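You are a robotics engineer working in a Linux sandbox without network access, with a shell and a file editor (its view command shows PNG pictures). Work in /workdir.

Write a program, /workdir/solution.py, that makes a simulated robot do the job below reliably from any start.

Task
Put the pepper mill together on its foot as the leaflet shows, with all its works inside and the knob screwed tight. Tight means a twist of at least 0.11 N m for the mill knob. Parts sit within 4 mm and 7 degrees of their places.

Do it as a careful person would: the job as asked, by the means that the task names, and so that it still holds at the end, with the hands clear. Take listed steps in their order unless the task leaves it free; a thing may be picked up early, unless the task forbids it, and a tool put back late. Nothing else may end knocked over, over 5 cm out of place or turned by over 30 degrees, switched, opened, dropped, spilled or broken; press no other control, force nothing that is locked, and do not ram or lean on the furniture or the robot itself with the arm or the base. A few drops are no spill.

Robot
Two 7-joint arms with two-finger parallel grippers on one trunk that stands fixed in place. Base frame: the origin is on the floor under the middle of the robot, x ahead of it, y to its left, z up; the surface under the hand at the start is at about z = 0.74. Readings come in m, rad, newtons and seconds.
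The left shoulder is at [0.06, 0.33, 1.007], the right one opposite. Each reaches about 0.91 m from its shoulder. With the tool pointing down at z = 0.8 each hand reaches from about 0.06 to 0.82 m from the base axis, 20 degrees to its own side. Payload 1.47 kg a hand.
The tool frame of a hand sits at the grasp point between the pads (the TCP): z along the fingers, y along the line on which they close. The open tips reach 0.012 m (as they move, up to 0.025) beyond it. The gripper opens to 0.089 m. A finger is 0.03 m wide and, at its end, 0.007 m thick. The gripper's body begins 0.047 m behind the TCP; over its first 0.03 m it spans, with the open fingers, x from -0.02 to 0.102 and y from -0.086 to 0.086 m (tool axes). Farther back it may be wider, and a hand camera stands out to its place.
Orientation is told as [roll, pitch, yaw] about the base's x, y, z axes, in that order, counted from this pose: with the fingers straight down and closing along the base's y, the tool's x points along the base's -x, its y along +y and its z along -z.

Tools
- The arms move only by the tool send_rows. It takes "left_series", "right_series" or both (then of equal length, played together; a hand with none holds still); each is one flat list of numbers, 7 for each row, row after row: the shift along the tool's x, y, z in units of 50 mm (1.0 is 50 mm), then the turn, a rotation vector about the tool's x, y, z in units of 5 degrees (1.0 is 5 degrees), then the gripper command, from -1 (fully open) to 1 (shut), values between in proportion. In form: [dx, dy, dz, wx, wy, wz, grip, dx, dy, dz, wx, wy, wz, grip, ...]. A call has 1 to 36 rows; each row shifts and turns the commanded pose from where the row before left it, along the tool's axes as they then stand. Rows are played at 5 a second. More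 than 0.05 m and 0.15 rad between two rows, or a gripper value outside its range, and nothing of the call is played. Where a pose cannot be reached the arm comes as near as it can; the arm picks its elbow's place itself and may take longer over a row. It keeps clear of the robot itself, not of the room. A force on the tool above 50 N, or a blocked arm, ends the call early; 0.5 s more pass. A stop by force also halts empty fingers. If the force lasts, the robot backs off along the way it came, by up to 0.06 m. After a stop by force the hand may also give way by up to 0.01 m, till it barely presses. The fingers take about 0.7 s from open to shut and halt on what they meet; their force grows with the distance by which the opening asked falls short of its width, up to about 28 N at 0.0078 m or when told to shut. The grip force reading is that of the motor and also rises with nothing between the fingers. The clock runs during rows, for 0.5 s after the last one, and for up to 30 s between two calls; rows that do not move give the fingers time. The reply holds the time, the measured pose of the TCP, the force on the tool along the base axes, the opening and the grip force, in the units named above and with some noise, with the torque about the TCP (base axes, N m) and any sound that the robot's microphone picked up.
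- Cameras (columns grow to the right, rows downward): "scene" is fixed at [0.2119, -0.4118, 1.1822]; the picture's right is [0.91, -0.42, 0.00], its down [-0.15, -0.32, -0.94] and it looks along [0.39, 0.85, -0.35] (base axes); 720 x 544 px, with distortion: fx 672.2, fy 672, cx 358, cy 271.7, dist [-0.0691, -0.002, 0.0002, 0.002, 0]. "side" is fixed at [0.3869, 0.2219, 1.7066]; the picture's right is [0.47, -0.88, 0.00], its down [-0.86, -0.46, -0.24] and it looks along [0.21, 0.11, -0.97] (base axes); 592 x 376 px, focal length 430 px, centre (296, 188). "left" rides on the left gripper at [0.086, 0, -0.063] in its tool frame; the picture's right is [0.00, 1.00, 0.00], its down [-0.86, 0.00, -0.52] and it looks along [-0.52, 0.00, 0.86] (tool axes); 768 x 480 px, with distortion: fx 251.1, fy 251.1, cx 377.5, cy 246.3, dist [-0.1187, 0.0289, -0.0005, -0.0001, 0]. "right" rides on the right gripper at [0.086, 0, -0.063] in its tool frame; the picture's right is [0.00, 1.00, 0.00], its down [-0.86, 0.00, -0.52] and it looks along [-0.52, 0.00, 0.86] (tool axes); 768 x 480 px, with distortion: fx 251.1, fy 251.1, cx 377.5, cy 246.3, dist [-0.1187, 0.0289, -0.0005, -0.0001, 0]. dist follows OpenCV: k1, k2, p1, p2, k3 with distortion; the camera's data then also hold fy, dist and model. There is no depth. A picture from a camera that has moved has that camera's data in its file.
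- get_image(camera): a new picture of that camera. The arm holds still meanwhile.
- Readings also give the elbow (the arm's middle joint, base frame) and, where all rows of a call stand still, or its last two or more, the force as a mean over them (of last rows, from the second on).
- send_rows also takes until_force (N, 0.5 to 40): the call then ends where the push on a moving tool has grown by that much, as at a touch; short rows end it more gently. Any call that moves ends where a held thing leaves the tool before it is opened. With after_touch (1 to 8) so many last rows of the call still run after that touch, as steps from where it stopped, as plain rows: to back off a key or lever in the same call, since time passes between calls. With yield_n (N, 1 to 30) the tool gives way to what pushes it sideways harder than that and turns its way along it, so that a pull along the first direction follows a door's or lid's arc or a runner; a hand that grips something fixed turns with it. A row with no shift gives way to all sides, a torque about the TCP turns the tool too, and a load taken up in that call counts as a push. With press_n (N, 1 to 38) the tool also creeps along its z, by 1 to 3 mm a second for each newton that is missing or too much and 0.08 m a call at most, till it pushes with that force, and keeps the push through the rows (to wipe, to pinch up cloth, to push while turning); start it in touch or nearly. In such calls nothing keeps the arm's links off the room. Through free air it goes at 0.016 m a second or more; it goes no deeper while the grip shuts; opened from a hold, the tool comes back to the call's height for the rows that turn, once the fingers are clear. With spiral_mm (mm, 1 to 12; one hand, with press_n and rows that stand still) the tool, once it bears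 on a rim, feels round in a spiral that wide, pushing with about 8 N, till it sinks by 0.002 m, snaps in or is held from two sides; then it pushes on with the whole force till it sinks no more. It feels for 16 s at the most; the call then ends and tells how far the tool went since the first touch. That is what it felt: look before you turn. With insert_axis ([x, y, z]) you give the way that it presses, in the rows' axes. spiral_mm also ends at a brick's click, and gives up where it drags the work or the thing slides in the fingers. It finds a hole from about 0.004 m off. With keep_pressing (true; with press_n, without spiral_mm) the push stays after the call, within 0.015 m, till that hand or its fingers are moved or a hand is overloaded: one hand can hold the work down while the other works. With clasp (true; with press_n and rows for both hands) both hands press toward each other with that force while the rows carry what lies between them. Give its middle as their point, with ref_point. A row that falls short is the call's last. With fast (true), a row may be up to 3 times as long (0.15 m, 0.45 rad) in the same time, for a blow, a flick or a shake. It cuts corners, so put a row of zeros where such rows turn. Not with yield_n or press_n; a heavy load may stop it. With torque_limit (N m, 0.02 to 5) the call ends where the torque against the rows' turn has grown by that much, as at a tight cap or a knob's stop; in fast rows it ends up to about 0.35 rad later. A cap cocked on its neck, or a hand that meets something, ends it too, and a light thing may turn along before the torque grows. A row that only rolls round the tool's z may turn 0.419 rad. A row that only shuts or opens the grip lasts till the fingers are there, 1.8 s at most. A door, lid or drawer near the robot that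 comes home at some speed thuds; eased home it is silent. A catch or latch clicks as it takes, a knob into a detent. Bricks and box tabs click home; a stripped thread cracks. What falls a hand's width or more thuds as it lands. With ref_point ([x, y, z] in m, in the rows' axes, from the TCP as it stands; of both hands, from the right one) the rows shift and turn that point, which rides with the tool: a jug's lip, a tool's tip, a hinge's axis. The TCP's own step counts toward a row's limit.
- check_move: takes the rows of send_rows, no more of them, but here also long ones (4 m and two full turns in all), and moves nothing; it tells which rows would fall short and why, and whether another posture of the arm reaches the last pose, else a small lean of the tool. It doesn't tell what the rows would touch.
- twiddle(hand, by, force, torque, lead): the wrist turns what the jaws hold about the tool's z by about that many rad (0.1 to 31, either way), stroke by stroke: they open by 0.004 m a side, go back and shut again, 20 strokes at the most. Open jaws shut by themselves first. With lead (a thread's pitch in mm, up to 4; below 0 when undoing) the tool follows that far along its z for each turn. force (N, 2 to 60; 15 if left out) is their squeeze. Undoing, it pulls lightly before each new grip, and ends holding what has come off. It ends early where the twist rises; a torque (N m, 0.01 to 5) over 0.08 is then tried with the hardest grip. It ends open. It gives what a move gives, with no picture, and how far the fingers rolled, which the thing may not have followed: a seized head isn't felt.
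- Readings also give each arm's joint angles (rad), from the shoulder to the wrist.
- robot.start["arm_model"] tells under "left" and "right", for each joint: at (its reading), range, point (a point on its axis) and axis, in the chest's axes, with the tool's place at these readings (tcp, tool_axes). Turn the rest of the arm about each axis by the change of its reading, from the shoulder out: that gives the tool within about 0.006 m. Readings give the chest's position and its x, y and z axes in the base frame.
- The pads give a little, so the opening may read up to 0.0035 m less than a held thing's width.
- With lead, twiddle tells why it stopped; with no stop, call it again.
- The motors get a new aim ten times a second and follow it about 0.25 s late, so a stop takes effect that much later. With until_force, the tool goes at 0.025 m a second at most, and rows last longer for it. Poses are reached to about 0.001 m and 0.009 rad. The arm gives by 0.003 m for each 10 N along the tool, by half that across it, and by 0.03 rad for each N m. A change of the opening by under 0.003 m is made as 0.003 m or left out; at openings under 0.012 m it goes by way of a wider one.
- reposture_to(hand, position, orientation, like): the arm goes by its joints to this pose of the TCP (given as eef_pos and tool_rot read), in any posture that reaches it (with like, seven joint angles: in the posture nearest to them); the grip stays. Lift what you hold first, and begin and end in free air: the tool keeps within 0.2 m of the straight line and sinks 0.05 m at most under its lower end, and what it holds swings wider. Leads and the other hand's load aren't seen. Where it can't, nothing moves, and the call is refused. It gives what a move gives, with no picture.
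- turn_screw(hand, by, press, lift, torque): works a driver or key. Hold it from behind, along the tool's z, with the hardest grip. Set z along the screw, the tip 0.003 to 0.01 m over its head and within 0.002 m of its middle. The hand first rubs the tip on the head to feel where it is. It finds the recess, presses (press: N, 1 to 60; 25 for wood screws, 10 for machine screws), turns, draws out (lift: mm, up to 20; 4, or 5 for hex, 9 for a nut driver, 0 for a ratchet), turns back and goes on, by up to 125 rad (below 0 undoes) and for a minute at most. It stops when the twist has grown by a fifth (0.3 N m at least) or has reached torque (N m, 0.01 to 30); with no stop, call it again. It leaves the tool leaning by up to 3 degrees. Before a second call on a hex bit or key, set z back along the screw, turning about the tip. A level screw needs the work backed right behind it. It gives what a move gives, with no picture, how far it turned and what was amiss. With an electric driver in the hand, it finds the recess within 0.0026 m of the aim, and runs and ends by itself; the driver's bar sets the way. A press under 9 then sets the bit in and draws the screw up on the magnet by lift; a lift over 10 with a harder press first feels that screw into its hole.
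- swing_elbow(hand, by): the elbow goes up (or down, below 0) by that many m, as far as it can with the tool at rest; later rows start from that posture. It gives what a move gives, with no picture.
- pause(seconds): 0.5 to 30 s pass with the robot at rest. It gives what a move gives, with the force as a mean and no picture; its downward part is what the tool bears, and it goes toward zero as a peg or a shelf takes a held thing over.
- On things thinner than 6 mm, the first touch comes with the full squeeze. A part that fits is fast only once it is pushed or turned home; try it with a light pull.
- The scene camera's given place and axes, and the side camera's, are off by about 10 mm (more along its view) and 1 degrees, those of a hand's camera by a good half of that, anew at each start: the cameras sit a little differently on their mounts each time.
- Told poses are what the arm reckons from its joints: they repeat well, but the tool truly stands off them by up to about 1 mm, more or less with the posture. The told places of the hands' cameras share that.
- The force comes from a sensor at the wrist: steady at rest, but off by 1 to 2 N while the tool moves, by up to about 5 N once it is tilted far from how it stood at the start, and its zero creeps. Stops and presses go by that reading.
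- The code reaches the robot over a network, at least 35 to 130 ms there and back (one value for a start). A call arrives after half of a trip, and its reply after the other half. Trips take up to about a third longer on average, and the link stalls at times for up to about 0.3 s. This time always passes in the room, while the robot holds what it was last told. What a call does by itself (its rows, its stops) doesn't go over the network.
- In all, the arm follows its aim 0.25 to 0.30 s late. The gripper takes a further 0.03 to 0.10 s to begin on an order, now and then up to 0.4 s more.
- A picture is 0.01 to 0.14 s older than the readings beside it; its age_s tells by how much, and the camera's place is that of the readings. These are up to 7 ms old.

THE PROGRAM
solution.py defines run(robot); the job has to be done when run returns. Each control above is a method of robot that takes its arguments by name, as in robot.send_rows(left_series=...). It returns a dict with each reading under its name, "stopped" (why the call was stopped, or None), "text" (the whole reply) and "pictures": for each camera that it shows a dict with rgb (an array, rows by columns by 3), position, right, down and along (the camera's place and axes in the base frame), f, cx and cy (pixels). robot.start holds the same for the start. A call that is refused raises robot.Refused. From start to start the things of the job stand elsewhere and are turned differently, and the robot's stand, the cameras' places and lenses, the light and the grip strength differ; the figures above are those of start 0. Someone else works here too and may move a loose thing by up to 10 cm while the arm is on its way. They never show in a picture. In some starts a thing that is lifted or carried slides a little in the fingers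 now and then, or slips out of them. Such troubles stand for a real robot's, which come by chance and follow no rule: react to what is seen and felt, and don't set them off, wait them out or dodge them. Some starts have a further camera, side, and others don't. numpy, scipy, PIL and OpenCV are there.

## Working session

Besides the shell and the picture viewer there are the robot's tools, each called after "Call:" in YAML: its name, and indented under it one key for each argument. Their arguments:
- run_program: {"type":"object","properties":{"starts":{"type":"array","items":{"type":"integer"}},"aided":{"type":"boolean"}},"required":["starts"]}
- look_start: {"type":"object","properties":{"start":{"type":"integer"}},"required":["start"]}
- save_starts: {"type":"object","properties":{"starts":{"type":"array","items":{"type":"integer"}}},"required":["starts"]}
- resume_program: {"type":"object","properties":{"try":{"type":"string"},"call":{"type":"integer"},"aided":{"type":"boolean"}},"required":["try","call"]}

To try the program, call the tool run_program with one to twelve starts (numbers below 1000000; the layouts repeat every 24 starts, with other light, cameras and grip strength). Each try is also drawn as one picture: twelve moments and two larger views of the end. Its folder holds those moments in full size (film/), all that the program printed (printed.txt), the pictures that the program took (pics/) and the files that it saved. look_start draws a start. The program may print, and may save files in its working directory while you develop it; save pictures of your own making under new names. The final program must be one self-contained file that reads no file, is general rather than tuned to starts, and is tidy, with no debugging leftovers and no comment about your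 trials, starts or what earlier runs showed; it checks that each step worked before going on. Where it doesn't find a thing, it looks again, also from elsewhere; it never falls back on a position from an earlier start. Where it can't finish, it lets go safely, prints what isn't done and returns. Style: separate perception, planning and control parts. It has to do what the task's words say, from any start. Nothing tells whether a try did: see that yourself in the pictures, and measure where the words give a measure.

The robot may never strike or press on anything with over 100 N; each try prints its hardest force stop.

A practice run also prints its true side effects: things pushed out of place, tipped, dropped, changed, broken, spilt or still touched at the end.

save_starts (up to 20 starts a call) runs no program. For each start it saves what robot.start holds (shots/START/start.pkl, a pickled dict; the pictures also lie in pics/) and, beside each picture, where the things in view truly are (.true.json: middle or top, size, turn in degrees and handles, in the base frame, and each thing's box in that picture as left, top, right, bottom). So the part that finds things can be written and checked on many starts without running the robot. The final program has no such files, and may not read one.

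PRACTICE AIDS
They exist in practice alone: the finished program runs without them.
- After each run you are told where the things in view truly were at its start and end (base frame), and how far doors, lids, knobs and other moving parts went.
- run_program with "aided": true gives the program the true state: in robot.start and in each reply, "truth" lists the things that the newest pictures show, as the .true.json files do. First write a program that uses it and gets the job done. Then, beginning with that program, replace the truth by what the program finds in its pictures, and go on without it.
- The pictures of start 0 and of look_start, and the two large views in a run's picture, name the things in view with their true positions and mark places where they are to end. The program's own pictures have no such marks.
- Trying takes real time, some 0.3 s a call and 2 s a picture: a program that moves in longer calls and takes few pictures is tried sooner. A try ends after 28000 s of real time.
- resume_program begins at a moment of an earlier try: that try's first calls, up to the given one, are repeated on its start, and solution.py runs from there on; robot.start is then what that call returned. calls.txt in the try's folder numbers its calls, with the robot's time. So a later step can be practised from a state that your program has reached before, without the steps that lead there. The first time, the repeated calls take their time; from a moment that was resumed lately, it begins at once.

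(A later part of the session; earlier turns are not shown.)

Call:
run_program:
  starts: [200,201,202,203,204,205,206,207,208,209,210,211]

```text
start 200: the program ran to its end; ended at 814 s after 303 calls; force stops 0; side effects: none; picture: runs/031_start200/film.png
truly, at the start (base frame, m): mill foot middle [0.691, 0.228, 0.827], turned 77.0 degrees; ring burr middle [0.657, 0.143, 0.749], turned -95.0 degrees; mill spring middle [0.558, 0.021, 0.748], turned 140.0 degrees; shaft guide middle [0.771, 0.299, 0.744], turned -34.0 degrees; maple band middle [0.642, 0.419, 0.746], turned 90.0 degrees; mill barrel middle [0.699, 0.346, 0.775], turned -87.0 degrees; mill collar middle [0.545, 0.571, 0.748], turned -36.0 degrees; drive disc middle [0.567, 0.376, 0.744], turned -132.0 degrees; mill head middle [0.724, 0.567, 0.759], turned -123.0 degrees; brass spacer middle [0.753, 0.44, 0.744], turned 91.0 degrees; mill knob middle [0.771, 0.208, 0.75], turned 145.0 degrees; cork collar middle [0.58, -0.118, 0.744], turned -90.0 degrees; clamp knob middle [0.555, -0.21, 0.749], turned -90.0 degrees; clamp knob middle [0.555, -0.276, 0.749], turned -90.0 degrees; rim pad middle [0.73, -0.128, 0.744], turned -90.0 degrees
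truly, at the end (base frame, m): mill foot middle [0.536, 0.273, 0.827], turned 106.0 degrees; ring burr middle [0.536, 0.272, 0.769], turned -120.0 degrees; shaft guide middle [0.536, 0.272, 0.794], turned 16.0 degrees; maple band middle [0.536, 0.273, 0.776], turned 38.0 degrees; mill barrel middle [0.537, 0.273, 0.817], turned -161.0 degrees; mill collar middle [0.537, 0.273, 0.854], turned -95.0 degrees; drive disc middle [0.536, 0.272, 0.866], turned -151.0 degrees; mill head middle [0.536, 0.273, 0.881], turned -136.0 degrees; brass spacer middle [0.536, 0.273, 0.904], turned -11.0 degrees; mill knob middle [0.536, 0.273, 0.918], turned 176.0 degrees; pepper mill leaflet middle [0.875, 0.274, 0.887], turned -88.0 degrees; small tenoned bowl middle [0.595, -0.731, 0.77], turned -90.0 degrees
truly, parts that move: gift box inner wall turns from 90 (shut) to 0 (open) degrees: 0 at the start, 0 to 0 on the way, 0 at the end; gift box wall top turns from 90 (shut) to 0 (open) degrees: -0 at the start, -0 to -0 on the way, -0 at the end; gift box left front ear turns from 90 (shut) to 0 (open) degrees: -0 at the start, -0 to -0 on the way, -0 at the end; gift box right front ear turns from 90 (shut) to 0 (open) degrees: -0 at the start, -0 to -0 on the way, -0 at the end

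start 201: the program ran to its end; ended at 813 s after 307 calls; force stops 0; side effects: none; picture: runs/031_start201/film.png
truly, at the start (base frame, m): mill foot middle [0.684, 0.124, 0.827], turned 162.0 degrees; ring burr middle [0.741, 0.285, 0.749], turned -121.0 degrees; mill spring middle [0.555, 0.1, 0.748], turned -174.0 degrees; shaft guide middle [0.746, 0.198, 0.744], turned -68.0 degrees; maple band middle [0.609, 0.589, 0.746], turned 180.0 degrees; mill barrel middle [0.659, 0.213, 0.775], turned -60.0 degrees; mill collar middle [0.751, 0.357, 0.748], turned 93.0 degrees; drive disc middle [0.694, 0.045, 0.744], turned -101.0 degrees; mill head middle [0.65, 0.426, 0.759], turned -100.0 degrees; brass spacer middle [0.832, 0.046, 0.744], turned 7.0 degrees; mill knob middle [0.534, 0.303, 0.75], turned 70.0 degrees; cork collar middle [0.58, -0.118, 0.744], turned -90.0 degrees; clamp knob middle [0.555, -0.21, 0.749], turned -90.0 degrees; clamp knob middle [0.555, -0.276, 0.749], turned -90.0 degrees; rim pad middle [0.73, -0.128, 0.744], turned -90.0 degrees
truly, at the end (base frame, m): mill foot middle [0.532, 0.239, 0.827], turned -143.0 degrees; ring burr middle [0.532, 0.239, 0.769], turned 164.0 degrees; mill spring middle [0.531, 0.238, 0.782], turned 177.0 degrees; shaft guide middle [0.533, 0.24, 0.794], turned -30.0 degrees; maple band middle [0.532, 0.238, 0.776], turned -139.0 degrees; mill barrel middle [0.533, 0.239, 0.817], turned -22.0 degrees; mill collar middle [0.533, 0.239, 0.854], turned 158.0 degrees; drive disc middle [0.533, 0.239, 0.866], turned -52.0 degrees; mill head middle [0.533, 0.239, 0.881], turned -132.0 degrees; brass spacer middle [0.532, 0.239, 0.904], turned 105.0 degrees; mill knob middle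 [0.532, 0.239, 0.918], turned 90.0 degrees; pepper mill leaflet middle [0.883, 0.292, 0.887], turned -90.0 degrees; small tenoned bowl middle [0.595, -0.731, 0.77], turned -90.0 degrees; cork collar middle [0.58, -0.118, 0.744], turned -90.0 degrees
truly, parts that move: gift box inner wall turns from 90 (shut) to 0 (open) degrees: 0 at the start, 0 to 0 on the way, 0 at the end; gift box wall top turns from 90 (shut) to 0 (open) degrees: -0 at the start, -0 to -0 on the way, -0 at the end; gift box left front ear turns from 90 (shut) to 0 (open) degrees: -0 at the start, -0 to -0 on the way, -0 at the end; gift box front wall turns from 90 (shut) to 0 (open) degrees: -0 at the start, -0 to -0 on the way, -0 at the end

start 202: the program ran to its end; ended at 781 s after 303 calls; force stops 0; side effects: none; picture: runs/031_start202/film.png
truly, at the start (base frame, m): mill foot middle [0.698, 0.111, 0.827], turned -112.0 degrees; ring burr middle [0.736, 0.395, 0.749], turned -109.0 degrees; mill spring middle [0.657, 0.323, 0.748], turned 42.0 degrees; shaft guide middle [0.72, 0.334, 0.744], turned -97.0 degrees; maple band middle [0.557, 0.547, 0.746], turned 158.0 degrees; mill barrel middle [0.528, 0.122, 0.775], turned 100.0 degrees; mill collar middle [0.681, 0.558, 0.748], turned -82.0 degrees; drive disc middle [0.687, 0.222, 0.744], turned 9.0 degrees; mill head middle [0.606, 0.438, 0.759], turned -144.0 degrees; brass spacer middle [0.618, -0.031, 0.744], turned -142.0 degrees; mill knob middle [0.737, 0.039, 0.75], turned 5.0 degrees; cork collar middle [0.58, -0.118, 0.744], turned -90.0 degrees; clamp knob middle [0.555, -0.21, 0.749], turned -90.0 degrees; rim pad middle [0.73, -0.128, 0.744], turned -90.0 degrees; clamp knob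 middle [0.555, -0.276, 0.749], turned -90.0 degrees; clamp ring middle [0.715, -0.323, 0.746], turned -90.0 degrees
truly, at the end (base frame, m): mill foot middle [0.532, 0.237, 0.827], turned -90.0 degrees; ring burr middle [0.532, 0.237, 0.769], turned -173.0 degrees; mill spring middle [0.531, 0.237, 0.782], turned -14.0 degrees; shaft guide middle [0.532, 0.236, 0.794], turned -104.0 degrees; maple band middle [0.532, 0.236, 0.776], turned 97.0 degrees; mill barrel middle [0.531, 0.236, 0.817], turned 76.0 degrees; mill collar middle [0.532, 0.235, 0.854], turned -60.0 degrees; drive disc middle [0.532, 0.237, 0.866], turned -19.0 degrees; mill head middle [0.531, 0.236, 0.881], turned 168.0 degrees; brass spacer middle [0.532, 0.237, 0.904], turned 163.0 degrees; mill knob middle [0.532, 0.237, 0.918], turned 36.0 degrees; pepper mill leaflet middle [0.887, 0.286, 0.887], turned -91.0 degrees; small tenoned bowl middle [0.595, -0.731, 0.77], turned -90.0 degrees; cork collar middle [0.58, -0.118, 0.744], turned -90.0 degrees
truly, parts that move: gift box inner wall turns from 90 (shut) to 0 (open) degrees: 0 at the start, 0 to 0 on the way, 0 at the end; gift box wall top turns from 90 (shut) to 0 (open) degrees: -0 at the start, -0 to -0 on the way, -0 at the end; gift box left front ear turns from 90 (shut) to 0 (open) degrees: -0 at the start, -0 to -0 on the way, -0 at the end; gift box front wall turns from 90 (shut) to 0 (open) degrees: -0 at the start, -0 to -0 on the way, -0 at the end

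start 203: the program ran to its end; ended at 1282 s after 513 calls; force stops 0; side effects: none; picture: runs/031_start203/film.png
truly, at the start (base frame, m): mill foot middle [0.524, 0.301, 0.827], turned -38.0 degrees; ring burr middle [0.513, 0.426, 0.749], turned -122.0 degrees; mill spring middle [0.597, 0.01, 0.748], turned -179.0 degrees; shaft guide middle [0.738, 0.299, 0.744], turned 168.0 degrees; maple band middle [0.58, 0.558, 0.746], turned 29.0 degrees; mill barrel middle [0.665, 0.308, 0.775], turned 0.0 degrees; mill collar middle [0.696, 0.1, 0.748], turned -73.0 degrees; drive disc middle [0.605, 0.201, 0.744], turned -110.0 degrees; mill head middle [0.648, 0.451, 0.759], turned 79.0 degrees; brass spacer middle [0.745, 0.249, 0.744], turned 70.0 degrees; mill knob middle [0.755, 0.474, 0.75], turned -171.0 degrees; cork collar middle [0.58, -0.118, 0.744], turned -90.0 degrees; clamp knob middle [0.555, -0.21, 0.749], turned -90.0 degrees; rim pad middle [0.73, -0.128, 0.744], turned -90.0 degrees
truly, at the end (base frame, m): mill foot middle [0.524, 0.27, 0.827], turned -60.0 degrees; ring burr middle [0.524, 0.27, 0.769], turned -145.0 degrees; shaft guide middle [0.525, 0.27, 0.794], turned 150.0 degrees; maple band middle [0.524, 0.27, 0.776], turned -77.0 degrees; mill barrel middle [0.525, 0.269, 0.817], turned -38.0 degrees; mill collar middle [0.526, 0.27, 0.854], turned -163.0 degrees; drive disc middle [0.525, 0.27, 0.866], turned -136.0 degrees; mill head middle [0.525, 0.27, 0.881], turned 117.0 degrees; brass spacer middle [0.525, 0.27, 0.904], turned 27.0 degrees; mill knob middle [0.524, 0.27, 0.918], turned 64.0 degrees; pepper mill leaflet middle [0.863, 0.207, 0.887], turned -91.0 degrees; small tenoned bowl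 middle [0.595, -0.731, 0.77], turned -90.0 degrees
truly, parts that move: gift box inner wall turns from 90 (shut) to 0 (open) degrees: 0 at the start, 0 to 0 on the way, 0 at the end; gift box wall top turns from 90 (shut) to 0 (open) degrees: -0 at the start, -0 to -0 on the way, -0 at the end; gift box left front ear turns from 90 (shut) to 0 (open) degrees: -0 at the start, -0 to -0 on the way, -0 at the end
Setback: the ring burr does not go down to its seat.
Setback: what the left hand held has slipped out of it.
Setback: what the left hand held has slipped out of it.

start 204: the program ran to its end; ended at 869 s after 344 calls; force stops 0; side effects: none; picture: runs/031_start204/film.png
truly, at the start (base frame, m): mill foot middle [0.737, 0.138, 0.827], turned 23.0 degrees; ring burr middle [0.769, 0.269, 0.749], turned -133.0 degrees; mill spring middle [0.663, 0.222, 0.748], turned 154.0 degrees; shaft guide middle [0.714, -0.024, 0.744], turned 60.0 degrees; maple band middle [0.547, 0.226, 0.746], turned 180.0 degrees; mill barrel middle [0.537, 0.003, 0.775], turned -116.0 degrees; mill collar middle [0.749, 0.37, 0.748], turned -52.0 degrees; drive disc middle [0.631, 0.404, 0.744], turned 122.0 degrees; mill head middle [0.632, 0.497, 0.759], turned -75.0 degrees; brass spacer middle [0.665, 0.293, 0.744], turned -92.0 degrees; mill knob middle [0.548, 0.461, 0.75], turned -166.0 degrees; cork collar middle [0.58, -0.118, 0.744], turned -90.0 degrees; clamp knob middle [0.555, -0.21, 0.749], turned -90.0 degrees; tea light holder middle [0.61, 0.667, 0.749], turned -90.0 degrees; clamp knob middle [0.555, -0.276, 0.749], turned -90.0 degrees; rim pad middle [0.73, -0.128, 0.744], turned -90.0 degrees
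truly, at the end (base frame, m): mill foot middle [0.529, 0.144, 0.827], turned 41.0 degrees; ring burr middle [0.529, 0.143, 0.769], turned -126.0 degrees; mill spring middle [0.53, 0.143, 0.782], turned 116.0 degrees; shaft guide middle [0.528, 0.143, 0.794], turned -68.0 degrees; maple band middle [0.529, 0.143, 0.776], turned 143.0 degrees; mill barrel middle [0.528, 0.143, 0.817], turned -136.0 degrees; mill collar middle [0.528, 0.143, 0.854], turned -104.0 degrees; drive disc middle [0.529, 0.143, 0.866], turned 88.0 degrees; mill head middle [0.528, 0.143, 0.881], turned -79.0 degrees; brass spacer middle [0.528, 0.143, 0.904], turned -52.0 degrees; mill knob middle [0.529, 0.144, 0.918], turned -117.0 degrees; cork collar middle [0.58, -0.118, 0.744], turned -90.0 degrees; pepper mill leaflet middle [0.878, 0.285, 0.887], turned -91.0 degrees; small tenoned bowl middle [0.595, -0.731, 0.77], turned -90.0 degrees; rim pad middle [0.73, -0.128, 0.744], turned -90.0 degrees; clamp knob middle [0.555, -0.21, 0.749], turned -90.0 degrees
truly, parts that move: gift box inner wall turns from 90 (shut) to 0 (open) degrees: 0 at the start, 0 to 0 on the way, 0 at the end; gift box wall top turns from 90 (shut) to 0 (open) degrees: -0 at the start, -0 to -0 on the way, -0 at the end; gift box front wall turns from 90 (shut) to 0 (open) degrees: -0 at the start, -0 to -0 on the way, -0 at the end; gift box left front ear turns from 90 (shut) to 0 (open) degrees: -0 at the start, -0 to -0 on the way, -0 at the end
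Setback: what the left hand held has slipped out of it.
Setback: the drive disc is not where it was.

start 205: the program ran to its end; ended at 805 s after 305 calls; force stops 0; side effects: none; picture: runs/031_start205/film.png
truly, at the start (base frame, m): mill foot middle [0.681, 0.501, 0.827], turned -30.0 degrees; ring burr middle [0.544, 0.036, 0.749], turned 146.0 degrees; mill spring middle [0.664, 0.291, 0.748], turned -23.0 degrees; shaft guide middle [0.573, 0.491, 0.744], turned 95.0 degrees; maple band middle [0.548, 0.565, 0.746], turned 52.0 degrees; mill barrel middle [0.677, 0.089, 0.775], turned -138.0 degrees; mill collar middle [0.563, 0.154, 0.748], turned -14.0 degrees; drive disc middle [0.58, 0.24, 0.744], turned -22.0 degrees; mill head middle [0.688, 0.22, 0.759], turned 16.0 degrees; brass spacer middle [0.812, -0.012, 0.744], turned -137.0 degrees; mill knob middle [0.677, 0.393, 0.75], turned -177.0 degrees; cork collar middle [0.58, -0.118, 0.744], turned -90.0 degrees; clamp knob middle [0.555, -0.21, 0.749], turned -90.0 degrees; clamp knob middle [0.555, -0.276, 0.749], turned -90.0 degrees; rim pad middle [0.73, -0.128, 0.744], turned -90.0 degrees; tea light holder middle [0.61, 0.667, 0.749], turned -90.0 degrees
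truly, at the end (base frame, m): mill foot middle [0.532, 0.273, 0.827], turned 15.0 degrees; ring burr middle [0.533, 0.272, 0.769], turned 156.0 degrees; shaft guide middle [0.533, 0.272, 0.794], turned 58.0 degrees; maple band middle [0.533, 0.272, 0.776], turned -14.0 degrees; mill barrel middle [0.533, 0.272, 0.817], turned -137.0 degrees; mill collar middle [0.533, 0.271, 0.854], turned 5.0 degrees; drive disc middle [0.532, 0.272, 0.866], turned -25.0 degrees; mill head middle [0.533, 0.272, 0.881], turned -24.0 degrees; brass spacer middle [0.533, 0.273, 0.904], turned 117.0 degrees; mill knob middle [0.532, 0.273, 0.918], turned -166.0 degrees; pepper mill leaflet middle [0.82, 0.356, 0.887], turned -85.0 degrees; small tenoned bowl middle [0.595, -0.731, 0.77], turned -90.0 degrees
truly, parts that move: gift box inner wall turns from 90 (shut) to 0 (open) degrees: 0 at the start, 0 to 0 on the way, 0 at the end; gift box wall top turns from 90 (shut) to 0 (open) degrees: -0 at the start, -0 to -0 on the way, -0 at the end; gift box left front ear turns from 90 (shut) to 0 (open) degrees: -0 at the start, -0 to -0 on the way, -0 at the end

start 206: the program ran to its end; ended at 869 s after 305 calls; force stops 0; side effects: none; picture: runs/031_start206/film.png
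truly, at the start (base frame, m): mill foot middle [0.615, 0.088, 0.827], turned -44.0 degrees; ring burr middle [0.517, 0.49, 0.749], turned 127.0 degrees; mill spring middle [0.748, 0.375, 0.748], turned 35.0 degrees; shaft guide middle [0.716, 0.192, 0.744], turned 121.0 degrees; maple band middle [0.602, 0.436, 0.746], turned 60.0 degrees; mill barrel middle [0.543, -0.023, 0.775], turned 97.0 degrees; mill collar middle [0.715, 0.267, 0.748], turned -111.0 degrees; drive disc middle [0.73, 0.084, 0.744], turned -171.0 degrees; mill head middle [0.551, 0.226, 0.759], turned -71.0 degrees; brass spacer middle [0.59, 0.316, 0.744], turned -90.0 degrees; mill knob middle [0.678, 0.508, 0.75], turned -6.0 degrees; cork collar middle [0.58, -0.118, 0.744], turned -90.0 degrees; clamp knob middle [0.555, -0.21, 0.749], turned -90.0 degrees; clamp knob middle [0.555, -0.276, 0.749], turned -90.0 degrees; rim pad middle [0.73, -0.128, 0.744], turned -90.0 degrees; tea light holder middle [0.61, 0.667, 0.749], turned -90.0 degrees
truly, at the end (base frame, m): mill foot middle [0.523, 0.251, 0.827], turned 2.0 degrees; ring burr middle [0.523, 0.251, 0.769], turned 40.0 degrees; mill spring middle [0.524, 0.25, 0.782], turned -47.0 degrees; shaft guide middle [0.523, 0.252, 0.794], turned 68.0 degrees; maple band middle [0.523, 0.251, 0.776], turned 2.0 degrees; mill barrel middle [0.523, 0.253, 0.817], turned 107.0 degrees; mill collar middle [0.523, 0.252, 0.854], turned -113.0 degrees; drive disc middle [0.523, 0.252, 0.866], turned -117.0 degrees; mill head middle [0.523, 0.252, 0.881], turned -34.0 degrees; brass spacer middle [0.523, 0.252, 0.904], turned -94.0 degrees; mill knob middle [0.523, 0.251, 0.918], turned -30.0 degrees; pepper mill leaflet middle [0.852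, 0.277, 0.887], turned -94.0 degrees; small tenoned bowl middle [0.595, -0.731, 0.77], turned -90.0 degrees
truly, parts that move: gift box inner wall turns from 90 (shut) to 0 (open) degrees: 0 at the start, 0 to 0 on the way, 0 at the end; gift box wall top turns from 90 (shut) to 0 (open) degrees: -0 at the start, -0 to -0 on the way, -0 at the end; gift box left front ear turns from 90 (shut) to 0 (open) degrees: -0 at the start, -0 to -0 on the way, -0 at the end

start 207: the program ran to its end; ended at 1124 s after 581 calls; force stops 0; side effects: mill knob on the floor; picture: runs/031_start207/film.png
truly, at the start (base frame, m): mill foot middle [0.752, 0.232, 0.827], turned -83.0 degrees; ring burr middle [0.531, 0.289, 0.749], turned -13.0 degrees; mill spring middle [0.515, 0.029, 0.748], turned -137.0 degrees; shaft guide middle [0.676, 0.287, 0.744], turned 119.0 degrees; maple band middle [0.62, 0.508, 0.746], turned 52.0 degrees; mill barrel middle [0.729, 0.094, 0.775], turned 126.0 degrees; mill collar middle [0.557, 0.372, 0.748], turned 27.0 degrees; drive disc middle [0.583, 0.194, 0.744], turned 164.0 degrees; mill head middle [0.749, 0.528, 0.759], turned -71.0 degrees; brass spacer middle [0.641, 0.202, 0.744], turned -45.0 degrees; mill knob middle [0.629, 0.385, 0.75], turned -40.0 degrees; cork collar middle [0.58, -0.118, 0.744], turned -90.0 degrees; clamp knob middle [0.555, -0.21, 0.749], turned -90.0 degrees; clamp knob middle [0.555, -0.276, 0.749], turned -90.0 degrees; rim pad middle [0.73, -0.128, 0.744], turned -90.0 degrees; tea light holder middle [0.61, 0.667, 0.749], turned -90.0 degrees
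truly, at the end (base frame, m): mill foot middle [0.53, 0.15, 0.827], turned -23.0 degrees; ring burr middle [0.53, 0.149, 0.769], turned -68.0 degrees; mill spring middle [0.53, 0.15, 0.782], turned -119.0 degrees; shaft guide middle [0.531, 0.15, 0.794], turned 73.0 degrees; maple band middle [0.529, 0.149, 0.776], turned -38.0 degrees; mill barrel middle [0.53, 0.15, 0.817], turned 75.0 degrees; mill collar middle [0.53, 0.15, 0.854], turned 82.0 degrees; drive disc middle [0.53, 0.15, 0.866], turned 179.0 degrees; mill head middle [0.53, 0.15, 0.881], turned 172.0 degrees; brass spacer middle [0.53, 0.15, 0.904], turned -34.0 degrees; mill knob middle [0.935, 1.08, 0.011], turned -57.0 degrees; small tenoned bowl middle [0.595, -0.731, 0.77], turned -90.0 degrees; tea light holder middle [0.61, 0.667, 0.749], turned -90.0 degrees
truly, parts that move: gift box inner wall turns from 90 (shut) to 0 (open) degrees: 0 at the start, 0 to 0 on the way, 0 at the end; gift box wall top turns from 90 (shut) to 0 (open) degrees: -0 at the start, -0 to -0 on the way, -0 at the end; gift box front wall turns from 90 (shut) to 0 (open) degrees: -0 at the start, -0 to -0 on the way, -0 at the end; gift box right front ear turns from 90 (shut) to 0 (open) degrees: -0 at the start, -0 to -0 on the way, -0 at the end
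Setback: the spring is not where it was.
Setback: what the left hand held has slipped out of it.
Setback: what the left hand held has slipped out of it.
Setback: the knob is not to be found.
Setback: the knob is not to be found.
Setback: the knob is not to be found.
Setback: the knob is not to be found.
Setback: the knob is not to be found.
Setback: the knob is not to be found.
Not done: the knob is not fitted, the knob is not tight.

start 208: the program ran to its end; ended at 757 s after 285 calls; force stops 0; side effects: none; picture: runs/031_start208/film.png
truly, at the start (base frame, m): mill foot middle [0.604, 0.383, 0.827], turned -170.0 degrees; ring burr middle [0.51, 0.137, 0.749], turned 131.0 degrees; mill spring middle [0.643, 0.1, 0.748], turned 14.0 degrees; shaft guide middle [0.678, 0.272, 0.744], turned 66.0 degrees; maple band middle [0.577, 0.262, 0.746], turned 69.0 degrees; mill barrel middle [0.691, 0.179, 0.775], turned -140.0 degrees; mill collar middle [0.562, 0.564, 0.748], turned 144.0 degrees; drive disc middle [0.638, -0.025, 0.744], turned -103.0 degrees; mill head middle [0.705, 0.49, 0.759], turned -44.0 degrees; brass spacer middle [0.72, 0.078, 0.744], turned 122.0 degrees; mill knob middle [0.626, 0.529, 0.75], turned -166.0 degrees; cork collar middle [0.58, -0.118, 0.744], turned -90.0 degrees; clamp knob middle [0.555, -0.21, 0.749], turned -90.0 degrees; tea light holder middle [0.61, 0.667, 0.749], turned -90.0 degrees; rim pad middle [0.73, -0.128, 0.744], turned -90.0 degrees; clamp knob middle [0.555, -0.276, 0.749], turned -90.0 degrees
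truly, at the end (base frame, m): mill foot middle [0.565, 0.178, 0.827], turned 134.0 degrees; ring burr middle [0.565, 0.178, 0.769], turned 133.0 degrees; mill spring middle [0.564, 0.179, 0.782], turned -7.0 degrees; shaft guide middle [0.566, 0.179, 0.794], turned 8.0 degrees; maple band middle [0.565, 0.178, 0.776], turned 76.0 degrees; mill barrel middle [0.566, 0.179, 0.817], turned 173.0 degrees; mill collar middle [0.566, 0.18, 0.854], turned 89.0 degrees; drive disc middle [0.565, 0.179, 0.866], turned -171.0 degrees; mill head middle [0.565, 0.179, 0.881], turned -88.0 degrees; brass spacer middle [0.565, 0.179, 0.904], turned 52.0 degrees; mill knob middle [0.565, 0.178, 0.918], turned 173.0 degrees; pepper mill leaflet middle [0.871, 0.321, 0.887], turned -91.0 degrees; cork collar middle [0.58, -0.118, 0.744], turned -90.0 degrees; small tenoned bowl middle [0.595, -0.731, 0.77], turned -90.0 degrees; rim pad middle [0.73, -0.128, 0.744], turned -90.0 degrees
truly, parts that move: gift box inner wall turns from 90 (shut) to 0 (open) degrees: 0 at the start, 0 to 0 on the way, 0 at the end; gift box wall top turns from 90 (shut) to 0 (open) degrees: -0 at the start, -0 to -0 on the way, -0 at the end; gift box left front ear turns from 90 (shut) to 0 (open) degrees: -0 at the start, -0 to -0 on the way, -0 at the end; gift box front wall turns from 90 (shut) to 0 (open) degrees: -0 at the start, -0 to -0 on the way, -0 at the end

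start 209: the program ran to its end; ended at 1702 s after 480 calls; force stops 0; side effects: none; picture: runs/031_start209/film.png
truly, at the start (base frame, m): mill foot middle [0.614, 0.149, 0.827], turned 174.0 degrees; ring burr middle [0.701, 0.261, 0.749], turned 81.0 degrees; mill spring middle [0.541, 0.254, 0.748], turned -37.0 degrees; shaft guide middle [0.582, 0.023, 0.744], turned -108.0 degrees; maple band middle [0.616, 0.232, 0.746], turned -80.0 degrees; mill barrel middle [0.727, 0.137, 0.775], turned -168.0 degrees; mill collar middle [0.638, 0.54, 0.748], turned 38.0 degrees; drive disc middle [0.81, 0.036, 0.744], turned -21.0 degrees; mill head middle [0.727, 0.353, 0.759], turned 49.0 degrees; brass spacer middle [0.604, 0.073, 0.744], turned -87.0 degrees; mill knob middle [0.605, 0.397, 0.75], turned -78.0 degrees; cork collar middle [0.58, -0.118, 0.744], turned -90.0 degrees; clamp knob middle [0.555, -0.21, 0.749], turned -90.0 degrees; clamp knob middle [0.555, -0.276, 0.749], turned -90.0 degrees; rim pad middle [0.73, -0.128, 0.744], turned -90.0 degrees; tea light holder middle [0.61, 0.667, 0.749], turned -90.0 degrees
truly, at the end (base frame, m): mill foot middle [0.532, 0.194, 0.827], turned 150.0 degrees; ring burr middle [0.532, 0.195, 0.769], turned 62.0 degrees; mill spring middle [0.531, 0.195, 0.782], turned -62.0 degrees; shaft guide middle [0.532, 0.195, 0.794], turned -148.0 degrees; maple band middle [0.532, 0.194, 0.776], turned -125.0 degrees; mill barrel middle [0.532, 0.196, 0.817], turned 145.0 degrees; mill collar middle [0.532, 0.196, 0.854], turned -15.0 degrees; drive disc middle [0.532, 0.195, 0.866], turned 30.0 degrees; mill head middle [0.532, 0.195, 0.881], turned 24.0 degrees; brass spacer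 middle [0.532, 0.195, 0.904], turned -125.0 degrees; mill knob middle [0.532, 0.194, 0.917], turned -132.0 degrees; pepper mill leaflet middle [0.883, 0.292, 0.887], turned -90.0 degrees; small tenoned bowl middle [0.595, -0.731, 0.77], turned -90.0 degrees; cork collar middle [0.58, -0.118, 0.744], turned -90.0 degrees
truly, parts that move: gift box inner wall turns from 90 (shut) to 0 (open) degrees: 0 at the start, 0 to 0 on the way, 0 at the end; gift box wall top turns from 90 (shut) to 0 (open) degrees: -0 at the start, -0 to -0 on the way, -0 at the end; gift box front wall turns from 90 (shut) to 0 (open) degrees: -0 at the start, -0 to -0 on the way, -0 at the end
Setback: the drive disc is not where it seemed to be.
Setback: the knob does not get tight.
Setback: the knob does not get tight.

start 210: the program ran to its end; ended at 1385 s after 537 calls; force stops 0; side effects: none; picture: runs/031_start210/film.png
truly, at the start (base frame, m): mill foot middle [0.699, 0.072, 0.827], turned -135.0 degrees; ring burr middle [0.648, 0.22, 0.749], turned -102.0 degrees; mill spring middle [0.739, 0.434, 0.748], turned 102.0 degrees; shaft guide middle [0.867, 0.06, 0.744], turned -136.0 degrees; maple band middle [0.584, 0.484, 0.746], turned -64.0 degrees; mill barrel middle [0.744, 0.277, 0.775], turned -126.0 degrees; mill collar middle [0.652, 0.306, 0.748], turned -47.0 degrees; drive disc middle [0.562, 0.132, 0.744], turned 5.0 degrees; mill head middle [0.736, 0.552, 0.759], turned 53.0 degrees; brass spacer middle [0.606, 0.137, 0.744], turned -75.0 degrees; mill knob middle [0.652, 0.393, 0.75], turned -8.0 degrees; cork collar middle [0.58, -0.068, 0.744], turned -90.0 degrees; clamp knob middle [0.555, -0.16, 0.749], turned -90.0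 degrees; clamp knob middle [0.555, -0.226, 0.749], turned -90.0 degrees; rim pad middle [0.73, -0.078, 0.744], turned -90.0 degrees
truly, at the end (base frame, m): mill foot middle [0.524, 0.273, 0.827], turned -157.0 degrees; ring burr middle [0.524, 0.274, 0.769], turned -118.0 degrees; mill spring middle [0.525, 0.274, 0.782], turned 13.0 degrees; shaft guide middle [0.524, 0.274, 0.794], turned 144.0 degrees; maple band middle [0.524, 0.274, 0.776], turned -122.0 degrees; mill barrel middle [0.524, 0.275, 0.817], turned -162.0 degrees; mill collar middle [0.524, 0.275, 0.854], turned -65.0 degrees; drive disc middle [0.524, 0.273, 0.866], turned 27.0 degrees; mill head middle [0.524, 0.274, 0.881], turned -46.0 degrees; brass spacer middle [0.524, 0.273, 0.904], turned -41.0 degrees; mill knob middle [0.524, 0.273, 0.918], turned -12.0 degrees; small tenoned bowl middle [0.595, -0.681, 0.77], turned -90.0 degrees; pepper mill leaflet middle [0.881, 0.355, 0.887], turned -91.0 degrees; cork collar middle [0.58, -0.068, 0.744], turned -90.0 degrees
truly, parts that move: gift box inner wall turns from 90 (shut) to 0 (open) degrees: 0 at the start, 0 to 0 on the way, 0 at the end; gift box wall top turns from 90 (shut) to 0 (open) degrees: -0 at the start, -0 to -0 on the way, -0 at the end
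Setback: what the left hand held has slipped out of it.
Setback: what the left hand held has slipped out of it.
Setback: what the left hand held has slipped out of it.
Setback: what the left hand held has slipped out of it.
Setback: the ring burr is not where it seemed to be.

start 211: the program ran to its end; ended at 926 s after 353 calls; force stops 0; side effects: none; picture: runs/031_start211/film.png
truly, at the start (base frame, m): mill foot middle [0.71, 0.327, 0.827], turned -7.0 degrees; ring burr middle [0.562, -0.013, 0.749], turned 157.0 degrees; mill spring middle [0.648, 0.099, 0.748], turned 75.0 degrees; shaft guide middle [0.569, 0.273, 0.744], turned -128.0 degrees; maple band middle [0.696, 0.56, 0.746], turned 145.0 degrees; mill barrel middle [0.707, 0.224, 0.775], turned 76.0 degrees; mill collar middle [0.562, 0.572, 0.748], turned 24.0 degrees; drive disc middle [0.576, 0.481, 0.744], turned 172.0 degrees; mill head middle [0.697, 0.427, 0.759], turned 68.0 degrees; brass spacer middle [0.771, 0.255, 0.744], turned 115.0 degrees; mill knob middle [0.603, 0.166, 0.75], turned -105.0 degrees; cork collar middle [0.58, -0.118, 0.744], turned -90.0 degrees
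truly, at the end (base frame, m): mill foot middle [0.525, 0.224, 0.827], turned 41.0 degrees; ring burr middle [0.525, 0.224, 0.769], turned -174.0 degrees; mill spring middle [0.525, 0.224, 0.782], turned 105.0 degrees; shaft guide middle [0.524, 0.223, 0.794], turned -147.0 degrees; maple band middle [0.525, 0.224, 0.776], turned 115.0 degrees; mill barrel middle [0.524, 0.222, 0.817], turned 135.0 degrees; mill collar middle [0.524, 0.222, 0.854], turned 109.0 degrees; drive disc middle [0.525, 0.223, 0.866], turned 107.0 degrees; mill head middle [0.525, 0.223, 0.881], turned -21.0 degrees; brass spacer middle [0.525, 0.223, 0.904], turned -160.0 degrees; mill knob middle [0.525, 0.224, 0.918], turned -100.0 degrees; pepper mill leaflet middle [0.87, 0.296, 0.887], turned -88.0 degrees; small tenoned bowl middle [0.595, -0.731, 0.77], turned -90.0 degrees; cork collar middle [0.58, -0.118, 0.744], turned -90.0 degrees
truly, parts that move: gift box inner wall turns from 90 (shut) to 0 (open) degrees: 0 at the start, 0 to 0 on the way, 0 at the end; gift box wall top turns from 90 (shut) to 0 (open) degrees: -0 at the start, -0 to -0 on the way, -0 at the end; gift box front wall turns from 90 (shut) to 0 (open) degrees: -0 at the start, -0 to -0 on the way, -0 at the end; gift box left front ear turns from 90 (shut) to 0 (open) degrees: -0 at the start, -0 to -0 on the way, -0 at the end
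Setback: the ring burr is not where it was.
Setback: what the left hand held has slipped out of it.
```

```bash
cd /workdir; ls runs/031_start209 runs/031_start207; grep -n -i twiddle runs/031_start209/calls.txt | cut -c1-260; echo; grep -n -i twiddle runs/031_start208/calls.txt | cut -c1-260; cat runs/031_start209/printed.txt
```

```text
runs/031_start207:
calls.txt
film
film.png
pics
printed.txt
solution.py

runs/031_start209:
calls.txt
film
film.png
pics
printed.txt
solution.py
337:337 790.8 s twiddle
338:338 857.3 s twiddle
339:339 908.6 s twiddle
340:340 959.0 s twiddle
341:341 1017.9 s twiddle
342:342 1048.3 s twiddle
343:343 1075.7 s twiddle
405:405 1265.6 s twiddle
406:406 1318.8 s twiddle
407:407 1356.4 s twiddle
408:408 1381.7 s twiddle
409:409 1406.6 s twiddle
410:410 1469.4 s twiddle
411:411 1526.2 s twiddle
473:473 1674.4 s twiddle
474:474 1686.2 s twiddle

277:277 664.4 s twiddle
278:278 730.1 s twiddle
279:279 741.4 s twiddle
Setback: the drive disc is not where it seemed to be.
Setback: the knob does not get tight.
Setback: the knob does not get tight.
```

View /workdir/runs/031_start209/film.png

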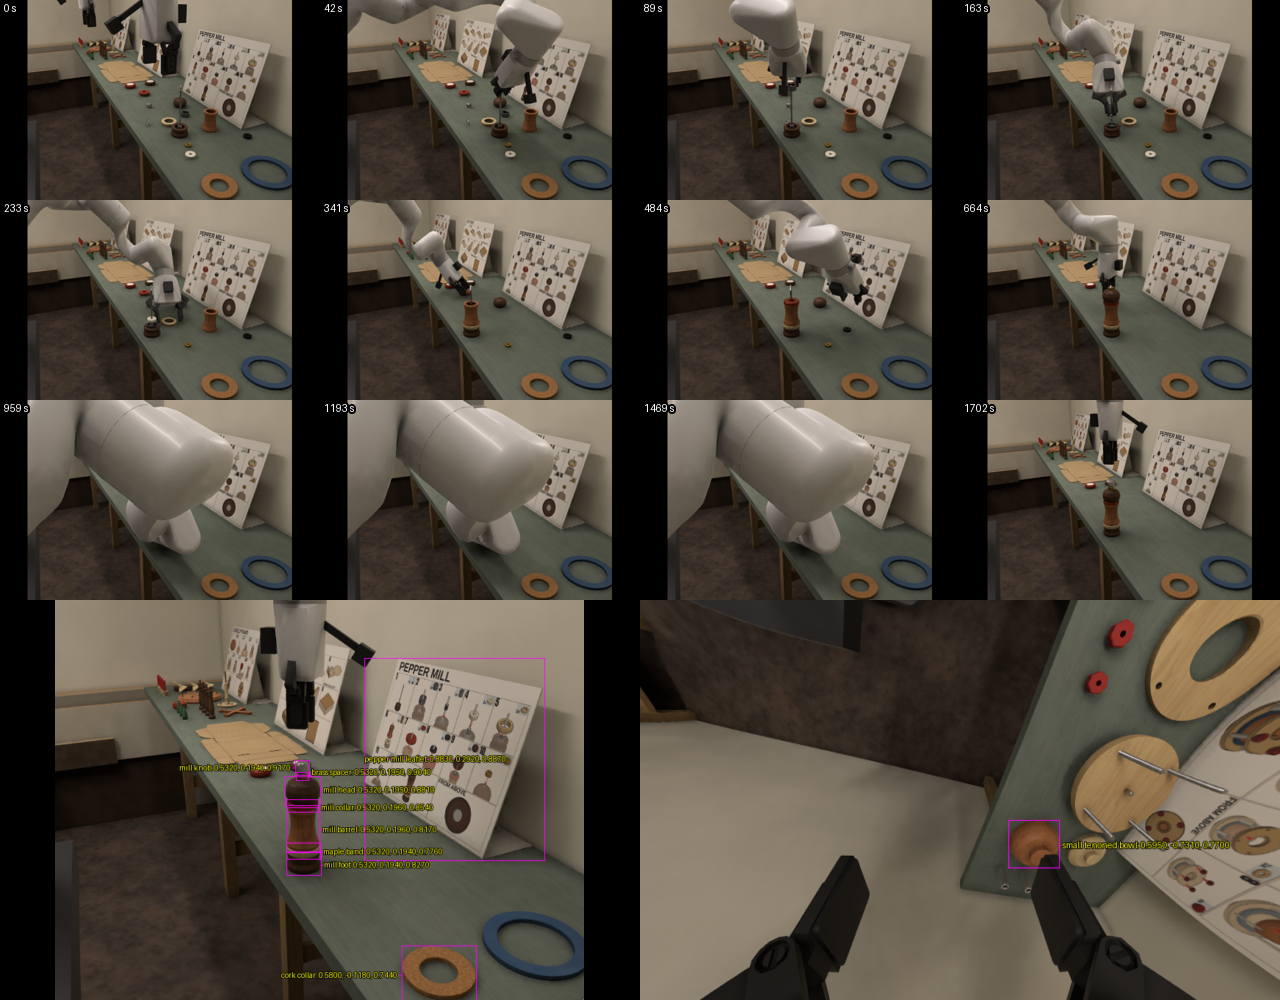

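View /workdir/runs/031_start207/film.png

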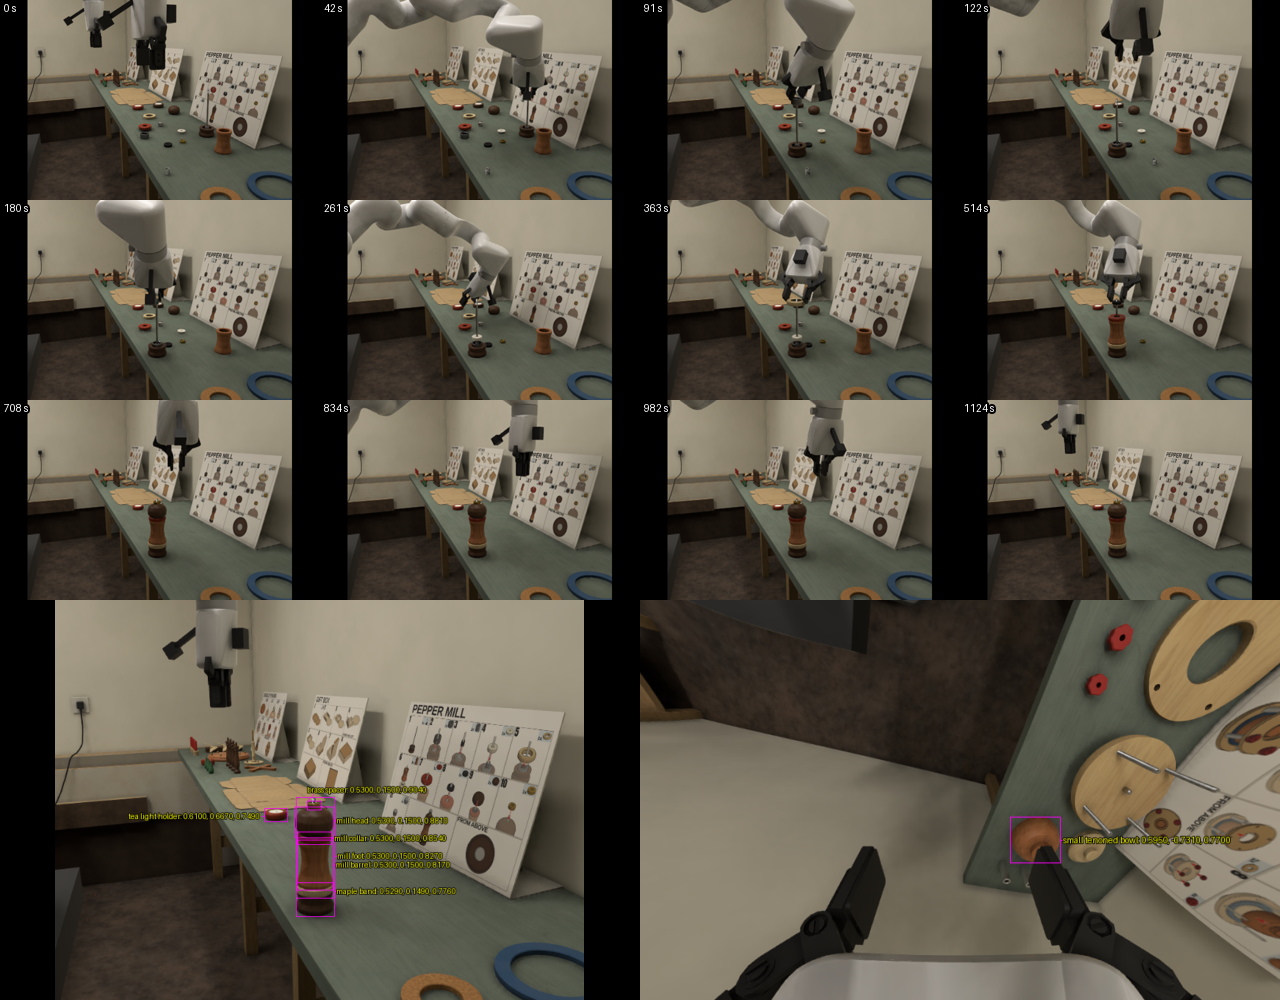

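```bash
cd /workdir; cat dev/exp.sh; echo ----; cat dev/rec.py; echo ----; ls dev; sed -n 318,345p runs/031_start209/calls.txt; echo; grep -n "" runs/031_start207/calls.txt | sed -n 325,350p
```

```text
# exp.sh EXP.py 'python line' : dev build with another run()
cd /workdir; cat dev/src/*.py > solution.py; echo "$2" >> solution.py; cat $1 dev/rec.py >> solution.py; python3 -c "import solution"
----


# ---- development recorder (not part of the final program) ----
import pickle as _pickle, time as _time, traceback as _tb
_out = None
np.set_printoptions(precision=1, suppress=True, linewidth=170)
def note(*a):
    global _out
    if _out is None: _out = open('out.txt', 'w')
    print(f'[{REC.n}]', *[round(float(x), 2) if isinstance(x, (float, np.floating)) else x for x in a], file=_out, flush=True)
class _Recorder:
    def __init__(s, robot):
        s._robot = robot; s.start = robot.start; s.Refused = robot.Refused; s._f = open('calls.pkl', 'wb'); s.n = 0
        s._dump('start', {}, robot.start)
    def _dump(s, name, kw, r):
        if isinstance(r, dict):
            r = dict(r)
            if r.get('pictures'): r['pictures'] = {c: {k: v for k, v in p.items() if k != 'rgb'} for c, p in r['pictures'].items()}
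        _pickle.dump((name, kw, r), s._f); s._f.flush()
    def __getattr__(s, name):
        fn = getattr(s._robot, name)
        def call(**kw):
            s.n += 1
            try: r = fn(**kw)
            except s.Refused as e:
                s._dump(name, kw, 'REFUSED ' + str(e)); raise
            s._dump(name, kw, r); s.last = r
            return r
        return call
def _P(p): return np.r_[p[:3] * 1e3, p[3:] / DEG]
def _spy(owner, name, before=None, after=None):
    old = owner[name] if isinstance(owner, dict) else getattr(owner, name)
    def new(*a, **k):
        state = before(*a, **k) if before else None
        r = old(*a, **k)
        if after: after(r, state, *a, **k)
        return r
    owner.__setitem__(name, new) if isinstance(owner, dict) else setattr(owner, name, new)
_last = {}
_spy(globals(), 'align', after=lambda r, st, *a, **k: _last.update(like=r[1]))
_spy(Scene, 'locate', lambda s, part, *a, **k: s.bodies[part].middle,
     lambda r, old, s, part, *a, **k: note('  locate', part.name, r.middle[:2] * 1e3, 'by', (r.middle - old) * 1e3, 'like', _last['like']))
_spy(Planner, 'plan', after=lambda r, st, s, *a, **k: note('  plan', r and (round(float(r.cost), 1), _P(r.goal.poses[0]), len(r.route))))
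_spy(Arm, 'feel', after=lambda r, st, s, goal, *a, **k: r and k.get('force', 9) > 2.5 and note('  felt', s.side, _P(s.pose), 'short', (s.pose[2] - goal[2]) * 1e3, 'F', s.force))
_spy(Arm, 'twiddle', after=lambda r, st, s, *a: note('  twiddle', r, REC.last['stopped'], [l for l in REC.last['text'].split(chr(10)) if 'sound' in l or 'heard' in l]))
_spy(Job, 'take', lambda s, part, *a: note('take', part.name), lambda r, st, s, *a: note('  load', s.load.middle * 1e3, 'gap', s.hand.gap * 1e3))
_spy(Job, 'sink', after=lambda r, st, s, *a: note('  sunk to seat +', (s.underside() - s.part.seat) * 1e3, 'at', s.load.carried(s.hand.pose[:3], s.hand.axes).base[:2] * 1e3))
_spy(Arm, 'press', after=lambda r, st, s, *a: note('  pressed', _P(s.pose), s.force))
def _truth(v, st, job):
    T = {t['name'].replace('mill ', ''): t for t in REC.last.get('truth') or []}
    if job.part and job.part.name in T:
        t = T[job.part.name]; b = job.load.carried(v.tcp, v.tool)
        note('  held truth-belief (tool)', (np.array(t['centre']) + job.hand.offset - b.middle) @ v.tool * 1e3, 'tilt', t.get('tilt'), 'gap', job.hand.gap * 1e3)
_spy(Job, 'look', after=_truth)
_spy(globals(), 'find_on_shaft', after=lambda r, st, v, part, mill: note('  onshaft', part.name, (r[0].base[2] - mill.base[2] - part.seat) * 1e3, r[1]))
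_spy(globals(), 'find_standing', after=lambda r, st, v, *a: len(v) > 1 and note('  standing', ' '.join(f'{p.name[-4:]}:{l:.2f}' for p, (b, l) in r.items())))
def _T(): return {t['name'].replace('mill ', ''): t for t in REC.last.get('truth') or []}
def _found(r, st, s, views, held=None):
    T = _T()
    note('survey', len(views), r, 'fitted', len(s.fitted), 'missing', [p.name for p in PARTS if p not in (*s.bodies, *s.fitted, held)],
         [(p.name, np.round(b.middle * 1e3), round(b.tilt / DEG), T.get(p.name, {}).get('centre'), T.get(p.name, {}).get('tilt')) for p, b in s.bodies.items() if p in s.unsure and p is not FOOT or not b.upright])
_spy(globals(), 'find_lie', after=lambda r, st, v, p, point, reach, o: reach == 6 * MM and note('  LIE', p.name, len(v), np.round(r[0].middle * 1e3), round(r[0].tilt / DEG), r[1], 'truth', _T().get(p.name, {}).get('centre'), _T().get(p.name, {}).get('tilt')))
_spy(Scene, 'find_all', after=_found)
_spy(Job, 'set_down', lambda s, *a: note('set_down', s.part.name))
_spy(Trouble, '__init__', lambda s, *a: note('TROUBLE', *a))
_run = run
def run(robot):
    global REC
    REC = _Recorder(robot); t = _time.process_time()
    try: _run(REC)
    except Exception:
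        note(_tb.format_exc()); print('CRASH', _tb.format_exc()[-300:])
    note('cpu', _time.process_time() - t, 'calls', REC.n)
----
build.sh
cal0.py
cal1.pkl
cal1.py
cal13.pkl
camerr.py
core0.py
ed.py
exp.sh
exp_drop.py
exp_flip.py
fastviews.py
fitprof.py
found13.pkl
getviews.py
hold1.py
hold2.py
hold3.py
hold4.py
hold5.py
kin0.py
ld.py
lib0.py
m1.png
mkresume.py
mock.py
ov.py
plansim.py
prof.py
rec.py
replay.py
s1.py
src
story.py
sum.sh
t_bias.py
t_close.py
t_hold.py
t_hold2.py
t_k6.py
t_knob.py
t_knob2.py
t_knob3.py
t_knob4.py
t_knob5.py
t_last.py
t_lie.py
t_lie2.py
t_lie3.py
t_loc.py
t_mill.py
t_ov.py
t_pres.py
t_rel.py
t_right.py
t_same.py
t_seat.py
t_seat2.py
t_shape.py
t_shape2.py
t_spring.py
t_spring2.py
texts.py
u.py
world13.pkl
318 693.1 s send_rows
319 696.1 s send_rows
320 697.8 s send_rows
321 699.4 s send_rows
322 700.4 s send_rows
323 702.2 s send_rows
324 702.2 s get_image
325 703.4 s send_rows
326 706.6 s send_rows
327 706.6 s get_image
328 707.8 s send_rows
329 715.6 s send_rows
330 717.2 s send_rows
331 720.0 s send_rows
332 723.2 s send_rows
333 725.0 s send_rows
334 725.1 s get_image
335 726.5 s send_rows
336 730.1 s send_rows
337 790.8 s twiddle
338 857.3 s twiddle
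339 908.6 s twiddle
340 959.0 s twiddle
341 1017.9 s twiddle
342 1048.3 s twiddle
343 1075.7 s twiddle
344 1076.7 s send_rows
345 1084.5 s send_rows

325:325 657.3 s get_image
326:326 660.9 s send_rows
327:327 661.1 s get_image
328:328 664.0 s send_rows
329:329 664.0 s get_image
330:330 667.0 s send_rows
331:331 667.1 s get_image
332:332 670.7 s send_rows
333:333 670.8 s get_image
334:334 674.8 s send_rows
335:335 674.8 s get_image
336:336 677.8 s send_rows
337:337 677.9 s get_image
338:338 682.3 s send_rows
339:339 682.4 s get_image
340:340 685.4 s send_rows
341:341 685.5 s get_image
342:342 689.5 s send_rows
343:343 689.5 s get_image
344:344 693.1 s send_rows
345:345 693.2 s get_image
346:346 696.2 s send_rows
347:347 696.3 s get_image
348:348 699.1 s send_rows
349:349 699.1 s get_image
350:350 702.7 s send_rows
```

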